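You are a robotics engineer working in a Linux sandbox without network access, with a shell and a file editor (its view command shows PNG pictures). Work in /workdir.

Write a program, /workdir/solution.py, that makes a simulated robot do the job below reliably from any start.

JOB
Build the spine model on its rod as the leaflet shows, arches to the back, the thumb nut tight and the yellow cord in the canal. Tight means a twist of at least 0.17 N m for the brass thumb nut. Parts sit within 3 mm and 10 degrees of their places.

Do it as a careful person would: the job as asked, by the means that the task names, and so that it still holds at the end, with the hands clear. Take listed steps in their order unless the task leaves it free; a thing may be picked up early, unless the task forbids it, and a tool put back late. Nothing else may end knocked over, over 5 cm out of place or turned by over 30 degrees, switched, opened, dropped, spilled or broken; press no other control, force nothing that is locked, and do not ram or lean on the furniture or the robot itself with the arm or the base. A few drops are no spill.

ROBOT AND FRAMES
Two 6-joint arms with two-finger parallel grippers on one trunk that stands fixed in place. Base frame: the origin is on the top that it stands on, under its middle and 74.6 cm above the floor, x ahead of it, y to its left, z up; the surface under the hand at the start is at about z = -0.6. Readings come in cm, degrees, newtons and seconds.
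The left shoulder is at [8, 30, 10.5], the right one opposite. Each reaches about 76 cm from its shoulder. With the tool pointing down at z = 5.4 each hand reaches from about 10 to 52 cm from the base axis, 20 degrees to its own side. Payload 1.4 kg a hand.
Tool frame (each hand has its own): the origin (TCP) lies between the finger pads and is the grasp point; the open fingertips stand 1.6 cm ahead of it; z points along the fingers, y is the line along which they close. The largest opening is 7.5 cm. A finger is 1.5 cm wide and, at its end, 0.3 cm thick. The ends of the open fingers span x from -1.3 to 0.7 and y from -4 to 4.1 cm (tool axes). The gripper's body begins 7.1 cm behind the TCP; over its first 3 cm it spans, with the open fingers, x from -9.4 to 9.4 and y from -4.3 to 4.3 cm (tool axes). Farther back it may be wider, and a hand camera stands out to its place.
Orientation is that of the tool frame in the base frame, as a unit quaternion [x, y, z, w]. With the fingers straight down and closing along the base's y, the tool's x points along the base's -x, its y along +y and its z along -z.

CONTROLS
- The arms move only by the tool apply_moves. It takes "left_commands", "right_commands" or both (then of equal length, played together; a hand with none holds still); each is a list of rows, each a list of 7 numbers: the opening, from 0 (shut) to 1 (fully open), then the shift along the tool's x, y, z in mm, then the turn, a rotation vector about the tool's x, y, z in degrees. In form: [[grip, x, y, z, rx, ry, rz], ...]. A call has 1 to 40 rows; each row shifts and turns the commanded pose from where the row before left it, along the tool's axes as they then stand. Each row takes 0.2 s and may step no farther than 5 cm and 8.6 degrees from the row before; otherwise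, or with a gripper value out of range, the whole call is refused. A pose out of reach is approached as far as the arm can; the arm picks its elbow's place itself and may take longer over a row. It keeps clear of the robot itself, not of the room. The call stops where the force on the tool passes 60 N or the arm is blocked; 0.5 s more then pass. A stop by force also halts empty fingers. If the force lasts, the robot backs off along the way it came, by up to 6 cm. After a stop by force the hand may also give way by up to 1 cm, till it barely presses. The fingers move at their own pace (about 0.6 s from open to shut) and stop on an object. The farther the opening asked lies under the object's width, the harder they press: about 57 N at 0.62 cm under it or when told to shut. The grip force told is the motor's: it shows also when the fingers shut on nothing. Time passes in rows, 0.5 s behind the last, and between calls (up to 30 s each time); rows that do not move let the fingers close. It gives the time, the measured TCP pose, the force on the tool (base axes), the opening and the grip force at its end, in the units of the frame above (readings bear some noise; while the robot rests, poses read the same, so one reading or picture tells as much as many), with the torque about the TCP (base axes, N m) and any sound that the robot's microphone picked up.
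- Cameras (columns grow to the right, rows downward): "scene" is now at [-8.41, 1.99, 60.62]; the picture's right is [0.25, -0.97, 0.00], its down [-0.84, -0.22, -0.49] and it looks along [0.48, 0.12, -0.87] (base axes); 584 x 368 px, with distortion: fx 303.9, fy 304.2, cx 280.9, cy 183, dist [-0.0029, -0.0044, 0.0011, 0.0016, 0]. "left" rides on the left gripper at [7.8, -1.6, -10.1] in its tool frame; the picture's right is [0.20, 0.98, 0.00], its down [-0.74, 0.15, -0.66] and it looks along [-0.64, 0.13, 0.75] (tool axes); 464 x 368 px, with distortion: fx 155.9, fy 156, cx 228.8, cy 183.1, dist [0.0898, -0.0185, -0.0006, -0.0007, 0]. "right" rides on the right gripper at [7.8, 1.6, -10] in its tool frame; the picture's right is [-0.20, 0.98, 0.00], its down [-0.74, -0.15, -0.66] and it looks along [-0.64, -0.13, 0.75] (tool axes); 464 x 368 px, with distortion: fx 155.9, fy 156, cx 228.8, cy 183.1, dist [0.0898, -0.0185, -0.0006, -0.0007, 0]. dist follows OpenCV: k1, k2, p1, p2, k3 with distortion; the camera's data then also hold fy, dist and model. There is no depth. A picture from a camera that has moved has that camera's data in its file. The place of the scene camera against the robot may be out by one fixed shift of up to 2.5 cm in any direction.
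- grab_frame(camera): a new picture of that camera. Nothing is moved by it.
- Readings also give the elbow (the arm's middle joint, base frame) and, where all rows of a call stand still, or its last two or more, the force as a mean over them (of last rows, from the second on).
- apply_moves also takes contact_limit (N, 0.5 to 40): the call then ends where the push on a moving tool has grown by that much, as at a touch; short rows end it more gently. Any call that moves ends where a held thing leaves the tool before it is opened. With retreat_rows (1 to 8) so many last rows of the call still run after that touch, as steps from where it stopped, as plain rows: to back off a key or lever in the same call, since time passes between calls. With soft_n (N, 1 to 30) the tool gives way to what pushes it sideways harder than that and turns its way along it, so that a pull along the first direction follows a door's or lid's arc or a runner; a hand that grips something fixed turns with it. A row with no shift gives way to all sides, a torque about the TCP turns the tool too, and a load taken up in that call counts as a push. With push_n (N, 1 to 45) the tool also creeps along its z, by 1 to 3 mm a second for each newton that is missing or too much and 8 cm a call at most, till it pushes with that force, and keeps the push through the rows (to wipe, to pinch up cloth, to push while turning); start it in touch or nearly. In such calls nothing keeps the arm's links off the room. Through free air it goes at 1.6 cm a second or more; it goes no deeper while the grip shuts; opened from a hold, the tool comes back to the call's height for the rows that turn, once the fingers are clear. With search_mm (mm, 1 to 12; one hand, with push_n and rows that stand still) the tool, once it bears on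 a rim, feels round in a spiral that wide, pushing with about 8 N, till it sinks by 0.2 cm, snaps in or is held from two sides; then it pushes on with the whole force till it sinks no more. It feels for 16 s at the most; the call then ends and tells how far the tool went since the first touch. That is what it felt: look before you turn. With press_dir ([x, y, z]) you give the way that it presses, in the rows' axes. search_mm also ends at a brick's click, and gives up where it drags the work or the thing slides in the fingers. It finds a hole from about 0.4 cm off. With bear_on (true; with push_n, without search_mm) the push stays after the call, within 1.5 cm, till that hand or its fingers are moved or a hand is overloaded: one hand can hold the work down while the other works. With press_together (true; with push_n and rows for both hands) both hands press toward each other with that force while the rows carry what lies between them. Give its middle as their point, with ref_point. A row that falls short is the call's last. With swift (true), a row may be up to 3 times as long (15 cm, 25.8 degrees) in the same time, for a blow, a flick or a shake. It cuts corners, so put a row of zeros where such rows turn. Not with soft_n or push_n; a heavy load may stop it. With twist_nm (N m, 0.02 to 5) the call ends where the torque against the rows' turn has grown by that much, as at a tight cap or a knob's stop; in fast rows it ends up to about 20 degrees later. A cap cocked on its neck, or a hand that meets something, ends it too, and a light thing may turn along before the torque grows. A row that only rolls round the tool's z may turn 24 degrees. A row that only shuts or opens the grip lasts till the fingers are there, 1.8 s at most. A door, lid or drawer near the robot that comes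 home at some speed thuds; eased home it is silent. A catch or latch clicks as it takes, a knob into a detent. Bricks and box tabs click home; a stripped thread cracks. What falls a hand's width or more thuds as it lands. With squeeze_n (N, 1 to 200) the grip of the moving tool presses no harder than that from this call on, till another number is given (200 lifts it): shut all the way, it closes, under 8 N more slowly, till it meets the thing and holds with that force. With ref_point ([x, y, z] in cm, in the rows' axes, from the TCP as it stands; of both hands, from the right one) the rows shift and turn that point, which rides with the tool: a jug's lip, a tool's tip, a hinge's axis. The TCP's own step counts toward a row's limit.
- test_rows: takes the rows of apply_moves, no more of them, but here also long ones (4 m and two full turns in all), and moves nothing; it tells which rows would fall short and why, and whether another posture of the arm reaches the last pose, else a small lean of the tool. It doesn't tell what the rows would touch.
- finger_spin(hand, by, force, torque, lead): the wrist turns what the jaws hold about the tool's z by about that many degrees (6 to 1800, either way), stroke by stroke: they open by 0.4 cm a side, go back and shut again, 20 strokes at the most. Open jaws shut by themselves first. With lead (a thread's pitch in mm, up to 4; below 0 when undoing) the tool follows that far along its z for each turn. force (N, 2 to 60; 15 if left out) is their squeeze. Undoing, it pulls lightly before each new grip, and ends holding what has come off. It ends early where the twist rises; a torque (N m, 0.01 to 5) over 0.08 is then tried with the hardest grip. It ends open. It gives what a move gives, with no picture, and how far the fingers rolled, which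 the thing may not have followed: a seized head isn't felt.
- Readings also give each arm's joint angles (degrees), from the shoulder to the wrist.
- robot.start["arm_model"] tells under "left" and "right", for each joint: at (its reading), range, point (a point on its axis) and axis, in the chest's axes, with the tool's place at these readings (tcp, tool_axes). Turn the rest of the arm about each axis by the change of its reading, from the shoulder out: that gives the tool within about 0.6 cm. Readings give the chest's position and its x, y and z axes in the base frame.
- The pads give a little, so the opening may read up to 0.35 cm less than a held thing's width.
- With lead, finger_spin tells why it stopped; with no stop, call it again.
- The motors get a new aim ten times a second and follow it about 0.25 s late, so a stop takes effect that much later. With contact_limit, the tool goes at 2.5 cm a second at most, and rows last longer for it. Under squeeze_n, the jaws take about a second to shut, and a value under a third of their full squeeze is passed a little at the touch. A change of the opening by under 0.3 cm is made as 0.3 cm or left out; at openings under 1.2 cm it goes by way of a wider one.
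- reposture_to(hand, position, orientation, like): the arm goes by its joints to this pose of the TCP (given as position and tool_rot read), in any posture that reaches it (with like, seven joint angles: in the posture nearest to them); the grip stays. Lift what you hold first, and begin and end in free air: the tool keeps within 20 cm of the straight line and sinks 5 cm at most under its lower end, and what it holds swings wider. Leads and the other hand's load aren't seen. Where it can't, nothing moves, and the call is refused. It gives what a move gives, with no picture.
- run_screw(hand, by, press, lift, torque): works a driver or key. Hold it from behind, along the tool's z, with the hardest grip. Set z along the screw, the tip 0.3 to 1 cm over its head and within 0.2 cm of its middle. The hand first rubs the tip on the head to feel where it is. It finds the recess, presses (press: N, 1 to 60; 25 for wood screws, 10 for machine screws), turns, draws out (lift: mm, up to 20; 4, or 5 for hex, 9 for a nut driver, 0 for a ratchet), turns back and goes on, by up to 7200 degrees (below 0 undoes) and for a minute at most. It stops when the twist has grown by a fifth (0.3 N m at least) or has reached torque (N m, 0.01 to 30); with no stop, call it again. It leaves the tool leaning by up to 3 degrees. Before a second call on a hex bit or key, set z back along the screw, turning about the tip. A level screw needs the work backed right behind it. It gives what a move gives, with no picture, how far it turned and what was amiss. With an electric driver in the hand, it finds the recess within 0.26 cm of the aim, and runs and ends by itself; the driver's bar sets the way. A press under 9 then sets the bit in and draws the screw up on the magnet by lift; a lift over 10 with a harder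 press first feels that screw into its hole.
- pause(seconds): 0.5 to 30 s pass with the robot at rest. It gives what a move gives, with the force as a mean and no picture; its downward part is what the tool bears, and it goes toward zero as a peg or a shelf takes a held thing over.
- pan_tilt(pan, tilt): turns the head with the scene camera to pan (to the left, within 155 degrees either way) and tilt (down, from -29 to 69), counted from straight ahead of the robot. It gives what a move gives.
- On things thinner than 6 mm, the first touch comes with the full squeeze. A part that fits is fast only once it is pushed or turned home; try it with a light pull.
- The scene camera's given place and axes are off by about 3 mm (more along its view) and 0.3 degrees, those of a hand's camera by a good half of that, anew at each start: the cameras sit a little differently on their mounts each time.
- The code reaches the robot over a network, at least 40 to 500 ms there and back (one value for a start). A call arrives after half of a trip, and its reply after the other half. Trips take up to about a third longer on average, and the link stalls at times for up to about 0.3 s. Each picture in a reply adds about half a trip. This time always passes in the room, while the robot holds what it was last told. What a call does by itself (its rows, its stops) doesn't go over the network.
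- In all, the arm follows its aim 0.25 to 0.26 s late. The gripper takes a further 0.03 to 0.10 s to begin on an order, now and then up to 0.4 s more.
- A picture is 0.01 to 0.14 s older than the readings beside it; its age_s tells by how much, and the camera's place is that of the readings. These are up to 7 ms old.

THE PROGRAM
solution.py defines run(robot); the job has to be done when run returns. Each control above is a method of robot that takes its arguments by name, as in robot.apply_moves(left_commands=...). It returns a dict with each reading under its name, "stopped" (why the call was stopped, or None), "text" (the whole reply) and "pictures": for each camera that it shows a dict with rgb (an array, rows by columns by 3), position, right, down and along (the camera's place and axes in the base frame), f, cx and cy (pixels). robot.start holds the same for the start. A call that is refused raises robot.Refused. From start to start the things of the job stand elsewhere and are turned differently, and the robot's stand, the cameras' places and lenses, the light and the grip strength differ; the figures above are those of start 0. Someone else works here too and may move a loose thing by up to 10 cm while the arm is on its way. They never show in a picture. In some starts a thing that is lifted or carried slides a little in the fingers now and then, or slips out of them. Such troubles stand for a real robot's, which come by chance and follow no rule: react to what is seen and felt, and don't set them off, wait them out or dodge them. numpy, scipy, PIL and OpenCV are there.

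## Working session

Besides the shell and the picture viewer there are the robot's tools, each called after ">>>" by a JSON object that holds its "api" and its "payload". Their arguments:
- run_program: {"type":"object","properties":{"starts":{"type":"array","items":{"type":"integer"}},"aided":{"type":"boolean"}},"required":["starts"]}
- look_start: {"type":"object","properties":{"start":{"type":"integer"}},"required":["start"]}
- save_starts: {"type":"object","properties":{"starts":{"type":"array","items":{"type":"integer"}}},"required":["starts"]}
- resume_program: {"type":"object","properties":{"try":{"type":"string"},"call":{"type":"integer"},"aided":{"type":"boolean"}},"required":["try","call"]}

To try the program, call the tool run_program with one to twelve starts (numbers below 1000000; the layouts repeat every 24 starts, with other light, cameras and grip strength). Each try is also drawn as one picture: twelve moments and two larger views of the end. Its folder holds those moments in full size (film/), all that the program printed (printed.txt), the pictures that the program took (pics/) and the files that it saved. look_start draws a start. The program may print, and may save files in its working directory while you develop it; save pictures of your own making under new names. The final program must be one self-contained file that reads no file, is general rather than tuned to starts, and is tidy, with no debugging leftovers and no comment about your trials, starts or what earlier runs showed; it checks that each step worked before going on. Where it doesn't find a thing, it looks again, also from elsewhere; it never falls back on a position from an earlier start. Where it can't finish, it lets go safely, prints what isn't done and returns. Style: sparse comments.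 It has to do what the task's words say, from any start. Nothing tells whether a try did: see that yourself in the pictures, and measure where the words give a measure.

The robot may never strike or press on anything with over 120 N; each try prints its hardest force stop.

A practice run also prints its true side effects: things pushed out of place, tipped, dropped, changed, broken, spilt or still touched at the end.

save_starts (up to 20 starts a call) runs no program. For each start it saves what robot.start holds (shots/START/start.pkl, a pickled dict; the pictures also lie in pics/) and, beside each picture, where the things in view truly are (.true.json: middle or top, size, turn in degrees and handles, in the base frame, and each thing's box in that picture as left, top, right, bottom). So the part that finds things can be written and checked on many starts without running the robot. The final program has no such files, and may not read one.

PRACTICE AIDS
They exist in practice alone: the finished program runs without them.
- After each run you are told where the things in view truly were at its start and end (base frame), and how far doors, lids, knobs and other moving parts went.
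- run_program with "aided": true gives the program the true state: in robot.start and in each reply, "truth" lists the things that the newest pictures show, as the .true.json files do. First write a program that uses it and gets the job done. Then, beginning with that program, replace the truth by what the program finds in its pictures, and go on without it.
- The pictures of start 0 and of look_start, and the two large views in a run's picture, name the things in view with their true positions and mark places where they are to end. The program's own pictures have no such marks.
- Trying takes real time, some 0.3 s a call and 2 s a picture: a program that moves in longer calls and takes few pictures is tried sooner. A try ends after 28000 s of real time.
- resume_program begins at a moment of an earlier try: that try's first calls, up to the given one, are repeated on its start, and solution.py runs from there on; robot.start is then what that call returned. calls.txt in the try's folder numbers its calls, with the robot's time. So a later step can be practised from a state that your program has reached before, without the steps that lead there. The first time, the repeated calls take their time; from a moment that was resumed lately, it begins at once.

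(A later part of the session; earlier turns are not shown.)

```bash
cd /workdir && ls && wc -l src/*.py && cat mk.sh rs.sh pr.sh
```

```text
dbg.py
kin.py
mk.sh
mock.sh
old
pics
pr.sh
rs.sh
runs
shots
solution.py
src
start0
tools
v
x1.py
x2.py
x3.py
x4.py
x5.py
x6.py
x7.py
  192 src/a_geom.py
  121 src/b_space.py
  144 src/c_calib.py
  133 src/d_arm.py
  141 src/e_shapes.py
  187 src/f_vision.py
  186 src/g_world.py
  193 src/h_rig.py
  264 src/i_plan.py
  270 src/j_job.py
 1831 total
#!/bin/sh
cd /workdir; cat src/[a-w]_*.py "$@" > solution.py; python3 -c "import ast;ast.parse(open('solution.py').read())"
#!/bin/sh
# rs.sh RUN STATECALL script.py : solution.py that starts from a saved state; script defines go(j)
cd /workdir; python3 - "$@" > /tmp/rs.py <<'P'
import sys,glob,base64
d=sorted(glob.glob(f'/workdir/runs/*{sys.argv[1]}'))[-1]
print('import base64\nS=pickle.loads(base64.b64decode(%r))'%base64.b64encode(open(f'{d}/S{sys.argv[2]}.pkl','rb').read()))
print('''def main(robot):
    j=Builder(robot);j.calibration.adopt(np.concatenate(S['cals']))
    W=j.world=World.__new__(World);W.middle,W.yaw,W.refuted,W.things=S['middle'],S['yaw'],[],[]
    for t in S['things']:x=Thing('disc',[0,0,0]);x.__dict__.update(t);W.things.append(x)
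    j.top=S['top'];j.builder=j.arms[S['builder']=='right']
    for a,m in zip(j.arms,S.get('mids',[])):a.middle=m
    for a in j.arms:a.sync();a.grip=min(a.opening/7.5,1)
    go(j)''')
P
./mk.sh dbg.py /tmp/rs.py $3
#!/bin/sh
# pr.sh start [width]: printed text of the newest run of that start
cd /workdir; d=$(ls -d runs/*_start$1 | tail -1); grep -v '^ *$' $d/printed.txt | grep -v '^ *[~^]*$' | sed 's/array//g;s/\[ */[/g;s/ *\]/]/g;s/ *,/,/g' | tr -s ' ' | cut -c1-${2:-170}
```

```bash
cd /workdir && cat src/j_job.py
```

```text
ORDER = [kind for colour in TIPS for kind in ("disc", colour)] + ["collar", "nut"]
THREAD_TOP, NUT_TOP, FLANGE_SEAT = 26.3, 27.05, 24.45
# how far behind the rod the cord belongs, and where its flange just clears the nut
CORD_PLACE, FLANGE_CLEAR = 2.8, 2.38
# twists as felt through the joints: surely tight enough, and at the nut's firm stop
TIGHT, SNUG = 0.26, 0.38


class Builder(Handler):
    """Builds the spine."""

    top, troubled = SACRUM_TOP, False

    def prepare(self):
        views = self.survey()
        self.builder = min(self.arms, key=lambda arm: norm(arm.chain.base - self.stand.p + 12 * heading(self.stand.yaw)))
        views += self.dance(self.other(self.builder), 7) + self.dance(self.builder, 8)
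        self.calibrate(views, (4.5, 3))
        self.find_rod(calibrate=True)

    def find_rod(self, calibrate=False):
        arm, stand = self.builder, self.stand
        side = bearing(stand.p - arm.chain.base) - 35 * arm.chain.mirror
        yaw, tilt, back, z = np.array([(stand.yaw, 25, 10, 15), (stand.yaw, 52, 7, 19), (stand.yaw, 52, 7, 29),
                                       (side, 45, 8, 28), (side, 30, 10, 17)]).T
        q = arm.chain.joints(stand.p - heading(yaw) * back[:, None] + np.outer(z, UP), attitude(yaw, tilt))
        views = self.tour(arm, q[self.gaps(arm, q, self.world.obstacles()) > 1.5])
        if calibrate:
            self.calibrate(views, (1.5,))
            self.world.revise(self.calibration.views)
        elif self.stand_moved:
            fits = [fit for _, fit in self.world.sightings(views, stand, 3)[0]] or [stand]
            self.shift_stack(np.median([t.p for t in fits], 0), np.median([t.yaw for t in fits]))
        if self.top < 20:
            piece = max(self.top + 1, 14), BAR_TOP - 0.8
        elif self.top < THREAD_TOP:
            piece = max(self.top, BAR_TOP) + 0.2, ROD_TOP - 0.2, 0.25
        else:
            piece = *self.world.all("collar")[0].p[2] + np.array([0.15, 0.8]), SHAPES["collar"].radius
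        if len(views) > 1:
            self.shift_stack(rod_place(views, stand.p, stand.yaw, *piece), stand.yaw)
        self.rod_known, self.stand_moved = True, False

    def upright(self, z):
        """The tool's axes with the held part at height z; low down, the gripper leans clear of the rod."""
        return attitude(self.stand.yaw, np.interp(z, (15, 21), (55, self.held.grip.tilt)))

    def probe(self, point, rot, offset, tolerance, depth):
        """Let a point of the tool down onto this place; give how far it sinks in."""
        arm = self.builder
        arm.hover(point + 0.4 * UP, rot, offset, tolerance)
        arm.shift((point[2] - depth - arm.carried(offset)[2]) * UP, step=0.3)
        return point[2] - arm.carried(offset)[2]

    def thread(self):
        """Feel for the pin with the held part's hole, always at the likeliest place that is left."""
        arm, held = self.builder, self.held
        catch, count = (0.1, 26) if held.thing.kind in ("collar", "nut") else (0.2, 12)
        rot = self.upright(ROD_TOP)
        self.travel(arm, arm.chain.joints(self.stand.p + (ROD_TOP + 2.5) * UP - rot @ held.offset, rot))
        self.rod_known = False
        self.refresh()
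        steps = np.arange(-48, 49) * catch / 6
        spots = vec(steps, steps[:, None], 0)
        chance = (1 + (steps[:, None] / (0.2 + catch)) ** 2) ** -3 / (1 + (steps / (0.1 + catch)) ** 2)
        spots = spots @ turn(2, -self.stand.yaw) + self.stand.p - 0.05 * heading(bearing(self.stand.p - arm.chain.base))
        for _ in range(count):
            spot = spots.reshape(-1, 3)[ndimage.gaussian_filter(chance, 3).argmax()]
            depth = self.probe(spot + ROD_TOP * UP, rot, held.offset, 0.06 + catch / 4, 0.9)
            if depth < -0.5 or not self.holding():
                raise Trouble(f"the {held.thing.kind} has slid in the fingers")
            if 0.3 < depth < 0.7:
                arm.shift(-0.6 * UP, step=0.3)
            if arm.carried(held.offset)[2] < ROD_TOP - 0.7:
                self.rod_known = True
                return
            felt = np.linspace(spot, arm.carried(held.offset), 4)[:, None, None]
            chance *= 1 - 0.92 * np.exp(-(norm((spots - felt)[..., :2]).min(0) / catch) ** 4)
            arm.shift(1.5 * UP)
        raise Trouble(f"the {held.thing.kind} does not find the rod")

    def slide(self, seat):
        """Guide the held part down the rod in stages; give the height at which it came to rest."""
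        arm, offset = self.builder, self.held.offset
        p, rot = arm.target()
        point = p + rot @ offset
        z = arm.carried(offset)[2]
        lag = point[2] - z
        while z > seat:
            z = max(seat, z - (3 if z > BAR_TOP else 6))
            rot = self.upright(z)
            arm.line(vec(*point[:2], z + lag) - rot @ offset, rot, step=0.9)
            if arm.carried(offset)[2] > z + 0.9:
                raise Trouble(f"the {self.held.thing.kind} sticks on the rod")
        return arm.carried(offset)[2]

    def mount(self, kind):
        if not self.rod_known:
            self.find_rod()
        self.fetch(kind)
        self.thread()
        try:
            self.slide(THREAD_TOP - 0.3 if kind == "nut" else self.top - 0.15)
        except Trouble:
            if self.holding():
                raise
            print(f"The {kind} slipped down the rod by itself.")
        self.release(self.stand.p + self.top * UP, self.stand.yaw)
        self.top += SHAPES[kind].height
        self.builder.shift(UP - 5 * heading(self.stand.yaw))

    def wind(self, grip, yaw, **options):
        """Turn the hand about the rod to this heading."""
        now = bearing(self.builder.target()[1][:, 2])
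        yaws = np.linspace(now, yaw, int(abs(now - yaw) / 7.7) + 2)[1:]
        self.builder.follow(grip.joints(self.world.all("nut")[0].p, yaws), **options)

    def grasp_nut(self, grip):
        self.builder.jaws(0, squeeze_n=200)
        if abs(self.builder.opening - grip.width) > 0.6:
            raise Trouble("the fingers missed the nut")

    def twist(self):
        """The torque about the rod that the hand bears at rest."""
        arm = self.builder
        arm.read(self.robot.pause(seconds=0.5))
        lever = (arm.pose()[0] - self.stand.p) / 100
        return (arm.reply[arm.side + "_wrist_torque"] + np.cross(lever, arm.reply[arm.side + "_ft_force"]))[2]

    def stroke(self, grip, first, last, limit):
        """Spin the nut on through one long stroke; tell whether it resisted."""
        arm, resisted = self.builder, False
        self.wind(grip, first)
        self.grasp_nut(grip)
        try:
            self.wind(grip, last, twist_nm=limit)
        except Trouble as trouble:
            resisted = "torque" in str(trouble)
            if not resisted:
                raise
        arm.jaws(grip.opening)
        arm.sync()
        return resisted

    def snug(self, grip, yaw):
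        """Turn the nut in small steps, pressing the stand down by it; give the twists beyond the joints' friction."""
        arm, nut = self.builder, self.world.all("nut")[0]
        self.wind(grip, yaw + 31)
        self.wind(grip, yaw + 24)
        friction, felt = self.twist(), [0]
        self.grasp_nut(grip)
        for step in range(24, -28, -3):
            arm.bear(grip.joints(nut.p, yaw + step), nut.p, -10 * UP, -np.clip(felt[-1], 0, TIGHT) * UP)
            felt.append(self.twist() - friction)
            if felt[-1] > SNUG or sum(np.greater(felt, TIGHT)) > 7:
                break
        arm.send([arm.q])
        arm.jaws(grip.opening)
        arm.sync()
        return felt

    def tighten(self):
        """Spin the nut down clockwise until it resists, then draw it tight."""
        arm, nut = self.builder, self.world.all("nut")[0]
        grip = Grip(arm, "nut", 0, 55, floor=0.25)
        yaw = bearing(nut.p - arm.chain.base)
        yaws = yaw + 7.6 * np.arange(7, -8, -1)
        path = grip.joints(nut.p, yaws)
        yaws = yaws[(arm.chain.room(path) > 4) & (self.gaps(arm, path, self.world.obstacles(*self.stack())) > 0.3)]
        arm.grip = grip.opening / Arm.SPAN
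        self.travel(arm, grip.joints(nut.p + UP - 4 * heading(yaw), yaw))
        arm.line(*grip.pose(nut.p, yaw))
        twists = [0]
        for _ in range(45):
            if self.stroke(grip, yaws[0], yaws[-1], min(0.2 + 0.0015 * len(twists), 0.35)):
                twists += self.snug(grip, yaw)
            if twists[-1] > SNUG or sum(np.greater(twists, TIGHT)) > 7:
                break
        else:
            raise Trouble("the nut does not get tight")
        arm.line(*grip.pose(nut.p + UP - 4 * heading(yaw), yaw))

    def gauge(self, rot, flange):
        """Feel how far behind the rod the cord's flange slips past the nut."""
        arm, back = self.builder, heading(self.stand.yaw)
        near, far, aim = 1.0, 4.2, FLANGE_CLEAR + 0.1
        for _ in range(8):
            passed = self.probe(self.stand.p + aim * back + (NUT_TOP + 0.15) * UP, rot, flange, 0.1, 0.6) > 0.35
            at = (arm.carried(flange) - self.stand.p) @ back
            near, far = (near, min(far, at)) if passed else (max(near, at), far)
            arm.shift(1.3 * UP)
            if far - near < 0.2:
                return (near + far) / 2
            aim += np.clip((near + far) / 2 - at, -0.25, 0.25)
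        raise Trouble("the cord's flange does not find the nut's edge")

    def lay_cord(self):
        self.refresh()
        self.find_rod()
        self.fetch("cord")
        arm, held, stand, back = self.builder, self.held, self.stand, heading(self.stand.yaw)
        seat = stand.p + CORD_PLACE * back + FLANGE_SEAT * UP
        flange, along = held.offset + held.axes @ (1.2 * UP), held.axes @ turn(1, CORD_SLOPE)[:, 0]
        rot = attitude(stand.yaw, np.degrees(np.arctan2(along[0], along[2])))

        def check(height):
            if arm.carried(flange)[2] > seat[2] + height + 0.6:
                raise Trouble("the cord sticks in the canal")

        self.travel(arm, arm.chain.joints(seat + 10 * UP - rot @ flange, rot))
        arm.hover(seat + 8 * UP - 0.2 * back, rot, flange, 0.12)
        for height in (5.5, 3.8):
            arm.shift((seat[2] + height - arm.carried(flange)[2]) * UP, step=0.6)
            check(height)
        flange = flange + (FLANGE_CLEAR - self.gauge(rot, flange)) * back @ rot
        arm.hover(seat + 1.7 * UP, rot, flange, 0.07)
        check(1.7)
        self.release(seat, stand.yaw, 0.9)
        arm.shift(3 * UP, step=0.8)

    def withdraw(self, arm):
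        """Move a hand clear of the rod and the table."""
        arm.sync()
        p, rot = arm.pose()
        at_rod = norm((p - self.stand.p)[:2]) < 4.5 and p[2] > SACRUM_TOP
        if at_rod and self.held:
            arm.shift(max(ROD_TOP + 1.5 - (self.held.balls()[:, :3] @ rot[2]).min() - p[2], 0) * UP, step=0.9)
        elif at_rod:
            arm.shift(UP - 5 * unit(rot[:, 2] * [1, 1, 0]))
        elif p[2] < 6:
            arm.rise(7 - p[2])

    def recover(self):
        """Get the hands clear after a step went wrong, and set down what they still hold."""
        if self.held and not self.holding():
            self.held = None
        for arm in self.arms:
            arm.bias = np.zeros(3)
            if self.builder and abs(arm.q - PARK).max() > 3:
                self.failed.append((arm, arm.q))
                if not self.held:
                    arm.jaws(arm.opening + 1.2)
                self.withdraw(arm)
        if self.held:
            self.put_aside()

    def attempt(self, step, *arguments):
        for _ in range(6):
            try:
                if self.troubled:
                    self.recover()
                self.troubled = False
                step(*arguments)
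                return True
            except Exception as trouble:
                self.troubled = True
                print(f"Trouble: {trouble}")
        return False


def run(robot):
    job = Builder(robot)
    steps = [("finding the parts", job.prepare), *[(f"mounting the {kind}", job.mount, kind) for kind in ORDER],
             ("tightening the nut", job.tighten), ("laying the cord", job.lay_cord)]
    while steps and job.attempt(*steps[0][1:]):
        del steps[0]
    undone = [step[0] for step in steps] + ([] if job.attempt(job.rest) else ["parking the hands"])
    print(f"Not done: {', '.join(undone)}." if undone else "The model is built.")
```

```bash
cd /workdir && cat src/d_arm.py src/i_plan.py
```

```text
def straight(start, end, step=1.5, angle=4.0):
    """Poses along a straight move, without the first."""
    shift, twist = end[0] - start[0], to_rotvec(end[1] @ start[1].T)
    t = np.linspace(0, 1, int(max(norm(shift) / step, norm(twist) / angle)) + 2)[1:, None]
    return start[0] + t * shift, from_rotvec(t * twist) @ start[1]


class Arm:
    """Drives one arm along joint paths and makes up for the friction in its joints."""

    FRICTION = np.array([0.2, 0.42, 0.4, 0.42, 0.3, 0.36])
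    STIFFNESS = np.array([80, 80, 80, 10, 10, 10])
    SPAN = 7.5

    def __init__(self, robot, side):
        self.robot, self.side = robot, side
        self.chain = Chain(robot.start, side)
        self.q, self.play, self.grip, self.lost = None, 0.0, 1.0, False
        self.read(robot.start)
        self.aim = self.goal = self.q
        self.bias, self.middle = np.zeros(3), np.zeros(3)

    def read(self, reply):
        q = np.array(reply[self.side + "_joint angles"], float)[JOINTS]
        p = self.chain.nominal(q + np.eye(7, 6, -1) * 0.1)[0]
        slope = (p[1:] - p[0]) * 10
        q += slope @ np.linalg.solve(slope.T @ slope + 0.12 * np.eye(3), reply[self.side + "_position"] - p[0])
        if self.q is not None:
            self.play = np.clip(self.play + (q[0] - self.q[0]) / 0.12, -1, 1)
        self.q, self.reply = q, reply
        self.lost |= "left the tool" in (reply.get("stopped") or "")
        self.opening = reply[self.side + "_opening"]

    def pose(self):
        return self.chain.pose(self.q, self.play)

    def target(self):
        return self.chain.pose(self.goal)

    def sync(self):
        """Make the robot's commanded pose the one that the arm stands in."""
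        self.aim = self.goal = self.q
        p, rot = self.chain.nominal(self.q)
        try:
            self.read(self.robot.reposture_to(hand=self.side, position=p.tolist(),
                                              orientation=Rotation.from_matrix(rot).as_quat().tolist()))
        except self.robot.Refused:
            pass

    def rows(self, path):
        p, rot = self.chain.nominal(np.vstack([self.aim, path]))
        back = np.swapaxes(rot[:-1], 1, 2)
        return np.c_[np.full(len(back), self.grip), 10 * apply(back, np.diff(p, axis=0)), to_rotvec(back @ rot[1:])]

    def send(self, path, **options):
        rows = self.rows(path)
        pieces = np.maximum(norm(rows[:, 1:4]) / 48, norm(rows[:, 4:]) / 8.3).astype(int) + 1
        path = np.vstack([np.linspace(a, b, n + 1)[1:] for a, b, n in zip([self.aim, *path], path, pieces)])
        for first in range(0, len(path), 40):
            part = path[first:first + 40]
            self.read(self.robot.apply_moves(**{self.side + "_commands": self.rows(part).tolist()}, **options))
            self.aim = part[-1]
            short = any(words in self.reply["text"] for words in ("out of reach", "would meet"))
            if short or self.reply["stopped"]:
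                why = self.reply["stopped"] or "fell short"
                self.sync()
                raise Trouble(f"the {self.side} arm stopped: {why}")

    def follow(self, path, **options):
        lead = self.FRICTION * np.clip(np.diff(np.vstack([self.q, path]), axis=0) / 0.1, -1, 1)
        self.goal = path[-1]
        self.send(path + lead, **options)

    def line(self, p, rot=None, step=1.5, **options):
        start = self.target()
        path = self.chain.joints(*straight(start, (p, start[1] if rot is None else rot), step))
        if self.chain.room(path).min() < 0:
            raise Trouble("out of the arm's reach")
        self.follow(path, **options)

    def swing(self, corners):
        path = [self.goal]
        for corner in corners:
            p, rot = self.chain.nominal(np.linspace(path[-1], corner, 21))
            turns = to_rotvec(rot[1:] @ np.swapaxes(rot[:-1], 1, 2))
            count = 20 * max(norm(np.diff(p, axis=0)).max() / 4.2, norm(turns).max() / 7.5)
            path += list(np.linspace(path[-1], corner, int(count) + 2)[1:])
        self.follow(np.array(path[1:]))

    def shift(self, by, step=1.5):
        self.line(self.target()[0] + by, step=step)

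    def lower(self, q):
        """Come down into a posture, with a stop just above it to take out the error."""
        path = self.chain.raised(q, [3.0, 1.8, 1.0, 0.4, 0.0])
        self.follow(path[:3])
        self.follow(path[3:] + np.clip(path[2] - self.q, -1.2, 1.2))

    def rise(self, height):
        self.follow(self.chain.raised(self.goal, height * np.array([0.15, 0.4, 0.7, 1.0])))

    def hover(self, point, rot, offset, tolerance):
        """Bring the tool's point offset onto point, repeating one approach from above till it lands well."""
        for _ in range(5):
            path = self.chain.joints(point - rot @ offset + self.bias + np.outer([1.5, 0.8, 0.3, 0], UP), rot)
            path[0] -= [0.5, 0, 0, 0, 0.8, 0.8]
            self.follow(path)
            error = point - self.carried(offset)
            self.bias = np.clip(self.bias + 0.8 * error, -0.7, 0.7)
            if norm(error * [1, 1, 0.4]) < tolerance:
                break

    def bear(self, q, point, force, torque):
        """Go to a posture while the hand, held fast, exerts this force at point and this torque."""
        p, rot = self.chain.pose(q + np.eye(7, 6, -1))
        axes = to_rotvec(rot[1:] @ rot[0].T)
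        levers = (np.degrees(p[1:] - p[0]) + np.cross(axes, point - p[0])) / 100
        self.follow([q + np.degrees((levers @ force + axes @ torque) / self.STIFFNESS)])
        self.goal = q

    def carried(self, offset):
        p, rot = self.pose()
        return p + rot @ offset

    def jaws(self, width, **options):
        self.grip, self.lost = min(width / self.SPAN, 1.0), False
        self.send(self.aim[None], **options)

    def view(self):
        picture = self.robot.grab_frame(camera=self.side)["pictures"][self.side]
        return View(picture, self.chain, self.q, self.play, self.opening)


RISE = 4.5
KNOB = (-1.55, 0, 1.4)
YAWS = np.arange(0.0, 360, 15)


class Grip:
    """A way to hold a kind of part: across its body, or by a thin handle at a point of its own frame."""

    def __init__(self, arm, kind, twist, tilt, lean=0, handle=None, floor=0.0):
        self.arm, self.kind, self.twist, self.tilt = arm, kind, twist, tilt
        self.rot = attitude(twist, tilt) @ turn(0, lean)
        self.cost = abs(tilt) / 40 + abs(lean) / 10 + abs(wrap(twist, 90)) / 15 + 2 * bool(handle)
        if kind == "cord" and abs(twist) < 90:
            self.cost += max(20 - tilt, 0) / 3  # the fingers' broad side would meet the flange
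        self.square = twist % 180 == 0 and not lean and not handle
        forward = np.clip(tilt / 45, -1, 1)
        if handle or kind == "cord":
            self.least = self.width = 1.15 if kind == "cord" else 0.85
            self.place, lift = (handle or KNOB) - self.rot @ vec(0.3 * max(forward, 0), 0, 0.8), 0.25
        else:
            body = SHAPES[kind].solids[0][0]
            self.least, self.width = np.ptp(body[:, 0]), np.ptp(body @ heading(twist + 90))
            self.place = -self.rot @ vec(0.7 * forward, 0, 1.5)
            lift = np.interp(tilt, (30, 55), (0.6, 1.25)) if kind in TIPS and not lean else 0.3 if kind == "nut" else 0.17
        self.opening = self.width + 1.3
        tips = self.place[2] + 1.6 * self.rot[2, 2] - abs(self.rot[2]) @ [0.7, self.opening / 2 + 0.3, 0]
        self.place += max(floor + lift - tips, 0) * UP - self.rot @ arm.middle

    def pose(self, p, yaw):
        return p + turn(2, yaw) @ self.place, turn(2, yaw) @ self.rot

    def joints(self, p, yaw):
        return self.arm.chain.joints(*self.pose(p, yaw))


def plain_ways(kind):
    twists = {360: (0, 180), 180: (0, 90), 0: (0,)}[SHAPES[kind].period]
    return list(itertools.product(twists, (-20, 0, 25, 50)))


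def odd_ways(kind):
    tilts = (-35, -20, 0, 12, 25, 36, 44, 51)
    if kind == "cord":
        return list(itertools.product((-25, 0, 25, 155, 180, 205), tilts, (-45, -30, -15, 0, 15, 30, 45)))
    if kind not in TIPS:
        return list(itertools.product(range(0, SHAPES[kind].period or 1, 15), tilts, [0] if kind == "disc" else (-10, 0, 10)))
    twists, span = (-25, 0, 25, 155, 180, 205), VERTEBRAE[kind][3]
    ways = [*itertools.product(twists, tilts, (-14, 0, 14)), *itertools.product(twists, tilts, (-25, 0, 25), [(5.9, 0, 1.1)])]
    for side in (-1, 1):
        process = (2.9, side * max(span / 2 - 0.5, 2.9), 1.4)
        ways += itertools.product(side * np.array([-60, -80, -100, -120]), tilts[2:], (-25, 0, 25), [process])
    return ways


class Held:
    """A part in the fingers, with its origin and its axes in the tool frame."""

    def __init__(self, thing, grip):
        p, rot = grip.arm.pose()
        self.thing, self.grip = thing, grip
        self.offset = rot.T @ (thing.p - p) * [1, 0, 1] + grip.arm.middle
        self.axes = rot.T @ turn(2, thing.yaw)

    def balls(self):
        points = self.thing.shape.points
        rim = points[np.unique((points @ blob(1, 0).T).argmax(0))]
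        return np.c_[rim @ self.axes.T + self.offset, np.full(len(rim), 0.3)]

    def firm(self):
        return 0.85 * self.grip.least - 0.4 < self.grip.arm.opening < self.grip.width + 0.7


class Handler(Rig):
    """Picks parts up and passes them over the table until the building arm can take them the right way."""

    builder = unfound = handled = None
    rod_known = stand_moved = False

    @property
    def stand(self):
        return self.world.all("stand")[0]

    def stack(self):
        return [self.stand] + [t for t in self.world.things if t.p[2] >= SACRUM_TOP]

    def shift_stack(self, p, yaw):
        for thing in self.stack():
            thing.p[:2], thing.yaw = p[:2], yaw

    def refresh(self):
        """Check in a picture of the scene whether a part or the stand has been moved."""
        view = self.scene()
        self.world.track(view)
        found = locate(view, self.world.mask(view, self.stand), self.stand, 11, 32)
        if found.score > 0.74 and (norm(found.p - self.stand.p) > 1.2 or abs(found.yaw - self.stand.yaw) > 5):
            self.shift_stack(found.p, found.yaw)
            self.rod_known, self.stand_moved = False, True
            raise Trouble("the stand has moved")

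    def effort(self, thing, grip, p, yaw):
        """How awkward the grip is on the thing if it lies at p, turned by yaw; infinite where it won't do."""
        arm = grip.arm
        q = grip.joints(p, yaw)
        room = arm.chain.room(q)
        gaps = self.gaps(arm, q, self.world.obstacles(thing, *self.beneath(thing)), grip.opening)
        effort = (np.interp(gaps, (0.1, 0.3, 1.2), (8, 3.6, 0)) + 0.3 * np.maximum(10 - room, 0) + ((q[..., 4] - 90) / 40) ** 2
                  + (q[..., 5] / 90) ** 2 + (q[..., 0] / 95) ** 8 + (norm(p - arm.chain.base) / 51) ** 8 + self.mistrust(arm, q))
        return np.where((gaps > 0.05) & (room > 2.5), effort, np.inf)

    def beneath(self, thing):
        """The parts that the cord rests on or against."""
        if thing.kind != "cord" or thing not in self.world.things:
            return []
        line = thing.p + np.outer(np.arange(-2, 7, 0.5), heading(thing.yaw))
        return [t for t in self.world.parts() if t is not thing and block_distance(line, t.blocks()).min() < 0.5]

    def final_grips(self, kind):
        ways = {"vertebra": [(0, 55)], "cord": [(180, -20), (180, -8)]}.get(family(kind), [(0, 50)])
        return [Grip(self.builder, kind, *way) for way in ways]

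    def free_spots(self, thing):
        """Places on the table, and for each of YAWS how crowded the thing would lie there."""
        blocks = self.world.blocks(thing) + frame_blocks(self.builder.chain)
        spots = vec(np.arange(10, 60, 3.5), np.arange(-49, 50, 3.5)[:, None], 0).reshape(-1, 3)
        spots = spots[(self.world.inset(spots) > 10) & (block_distance(spots, blocks) > 3.5)][:, None]
        points = thing.shape.points
        outline = points[(points @ heading(YAWS[::2]).T).argmax(0)] * [1, 1, 0]
        gaps = block_distance(spots[:, None] + outline @ turn(2, -YAWS), blocks).min(-1)
        return spots, np.where(gaps > 1.5, np.maximum(4.5 - gaps, 0) + norm(spots - thing.p) / 40, np.inf)

    def plan(self, thing, direct=True):
        """The next grip on the thing, the turn of it that looks alike, and where to set it down if it must be."""
        copies = 360 // (thing.shape.period or 15)
        alike = np.arange(copies) * 360 / copies
        finals = self.final_grips(thing.kind)
        efforts = np.array([self.effort(thing, grip, thing.p, thing.yaw + alike) for grip in finals])
        if direct and efforts.min() < 7 and not self.beneath(thing):
            k, i = np.unravel_index(efforts.argmin(), efforts.shape)
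            return finals[k], alike[i], None
        spots, crowding = self.free_spots(thing)
        rest = np.min([self.effort(thing, grip, spots, YAWS) for grip in finals], 0)
        rest = np.where(rest < 6, 2 * rest, np.inf)
        keep = np.union1d(np.r_[(rest + crowding).argmin(0), (rest + crowding).min(1).argsort()[:36:3]],
                          np.arange(0, len(spots), len(spots) // 12 + 1))
        spots, crowding, rest = spots[keep], crowding[keep], rest[keep]
        plain = [Grip(arm, thing.kind, *way) for arm in self.arms for way in plain_ways(thing.kind)]
        reach = np.array([self.effort(thing, grip, spots, YAWS) + grip.cost for grip in plain])
        for _ in range(2):
            rest = np.minimum(rest, 14 + (reach + (reach + crowding + rest).min((1, 2), keepdims=True)).min(0))
            rest = np.tile(rest.reshape(len(spots), copies, -1).min(1), copies)
        best, floor = (np.inf, None), 0.55 * bool(self.beneath(thing))
        for ways in (plain_ways, odd_ways):
            grips = [Grip(arm, thing.kind, *way, floor=floor) for arm in self.arms for way in ways(thing.kind)]
            efforts = np.array([2 * self.effort(thing, grip, thing.p, thing.yaw + alike) + grip.cost for grip in grips])
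            for k in efforts.min(1).argsort()[:12]:
                total = efforts[k].min() + self.effort(thing, grips[k], spots, YAWS) + crowding + rest
                if total.min() < best[0]:
                    spot, yaw = np.unravel_index(total.argmin(), total.shape)
                    best = total.min(), (grips[k], alike[efforts[k].argmin()], (spots[spot, 0], YAWS[yaw]))
            if best[1] and efforts.min() < 11:
                break
        return best[1]

    def inspect(self, thing, grip, alike):
        """Take a close look at a part, and another if it is unclear; tell whether the grip still suits it."""
        views, found, q = [], Thing(thing.kind, thing.p), grip.joints(thing.p, thing.yaw + alike)
        while len(views) < 2 and found.score < 0.6:
            views.append(self.look(grip.arm, thing, q, views))
            mask = self.world.mask_for(views[-1], thing)
            fits = locate(views[-1], mask, thing, 2.5, 25), identify(views[-1], mask, thing, 4)
            found = strongest([found, *(fit for fit in fits if not self.world.taken(fit, thing))])
        mistaken = found.kind == "disc" and identify(views[-1], mask, Thing("vertebra", found.p), 1.5).score > max(found.score - 0.1, 0.62)
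        if mistaken or found.score < (0.45 if thing.score > SURE and norm(found.p - thing.p) < 0.8 else 0.56):
            self.failed.append((grip.arm, q))
            self.world.drop(thing)
            self.world.search(views, SURE)
            return False
        same = norm(found.p - thing.p) < 2.5 and abs(found.yaw - thing.yaw) < 20
        thing.p, thing.yaw, thing.score = found.p, found.yaw, max(found.score, thing.score * same)
        thing.colours = (thing.colours + found.colours) / 2 if same else found.colours
        self.world.name_vertebrae()
        return same and thing.kind == grip.kind and np.isfinite(self.effort(thing, grip, thing.p, np.array([thing.yaw + alike]))[0])

    def descend(self, arm, q):
        self.travel(arm, arm.chain.raised(q, [RISE])[0])
        arm.lower(q)

    def pick(self, thing, grip):
        arm = grip.arm
        arm.grip = min(grip.opening / Arm.SPAN, 1)
        self.descend(arm, grip.joints(thing.p, thing.yaw))
        arm.jaws(0, squeeze_n=25 if thing.kind == "cord" else 45)
        held = Held(thing, grip)
        if not held.firm():
            raise Trouble(f"the fingers missed the {thing.kind}")
        if grip.square:
            thing.gauged = arm.opening
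            self.world.name_vertebrae()
        if thing.kind != grip.kind:
            raise Trouble(f"by its width this is not the {grip.kind} one")
        self.held, self.handled = held, thing
        self.world.things.remove(thing)
        arm.rise(RISE + 0.3)

    def holding(self):
        arm = self.held.grip.arm
        return arm.opening > self.held.grip.least / 2 and not arm.lost

    def put(self, p, yaw):
        held, arm = self.held, self.held.grip.arm
        rot = held.grip.pose(p, yaw)[1]
        self.descend(arm, arm.chain.joints(p - rot @ held.offset + 0.05 * UP, rot))
        if not self.holding():
            raise Trouble(f"the {held.thing.kind} slipped out")
        self.release(arm.carried(held.offset) * [1, 1, 0], yaw)
        arm.rise(RISE)

    def release(self, p, yaw, play=1.3):
        held, arm = self.held, self.held.grip.arm
        held.thing.p, held.thing.yaw = p, yaw
        self.world.things.append(held.thing)
        self.held = None
        arm.jaws(arm.opening + play)

    def put_aside(self):
        thing, grip = self.held.thing, self.held.grip
        spots, crowding = self.free_spots(thing)
        efforts = self.effort(thing, grip, spots, YAWS) + crowding
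        spot, yaw = np.unravel_index(efforts.argmin(), efforts.shape)
        self.put(*((spots[spot, 0], YAWS[yaw]) if np.isfinite(efforts.min()) else (thing.p, thing.yaw)))

    def next_move(self, kind):
        """The part to handle next on the way to holding one of this kind, and the plan for it."""
        parts, stand = self.world.parts(), self.stand
        wanted = sorted((t for t in parts if t.kind == kind),
                        key=lambda t: (t is not self.handled, norm(t.p - stand.p - 10 * heading(stand.yaw))))
        choices = [(t, False) for t in parts if self.beneath(t)] + [(t, True) for t in wanted]
        for thing in wanted:
            choices += [(t, False) for t in sorted(parts, key=lambda t: norm(t.p - thing.p))[1:] if norm(t.p - thing.p) < 16]
        for thing, direct in choices:
            plan = self.plan(thing, direct)
            if plan:
                return thing, *plan
        self.failed.clear()
        self.world.things = [t for t in self.world.things if t not in wanted]
        raise Trouble(f"no way to take the {kind}" if wanted else f"the {kind} is not in sight")

    def fetch(self, kind):
        for _ in range(12):
            self.refresh()
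            at_hand = any(t.kind == kind for t in self.world.parts())
            if self.world.lacking() and (self.world.lacking() != self.unfound or not at_hand):
                self.explore()
            self.unfound = self.world.lacking()
            thing, grip, alike, spot = self.next_move(kind)
            if self.inspect(thing, grip, alike):
                thing.yaw += alike
                self.pick(thing, grip)
                if spot is None:
                    return
                self.put(*spot)
        raise Trouble(f"the {kind} does not come to hand")
```

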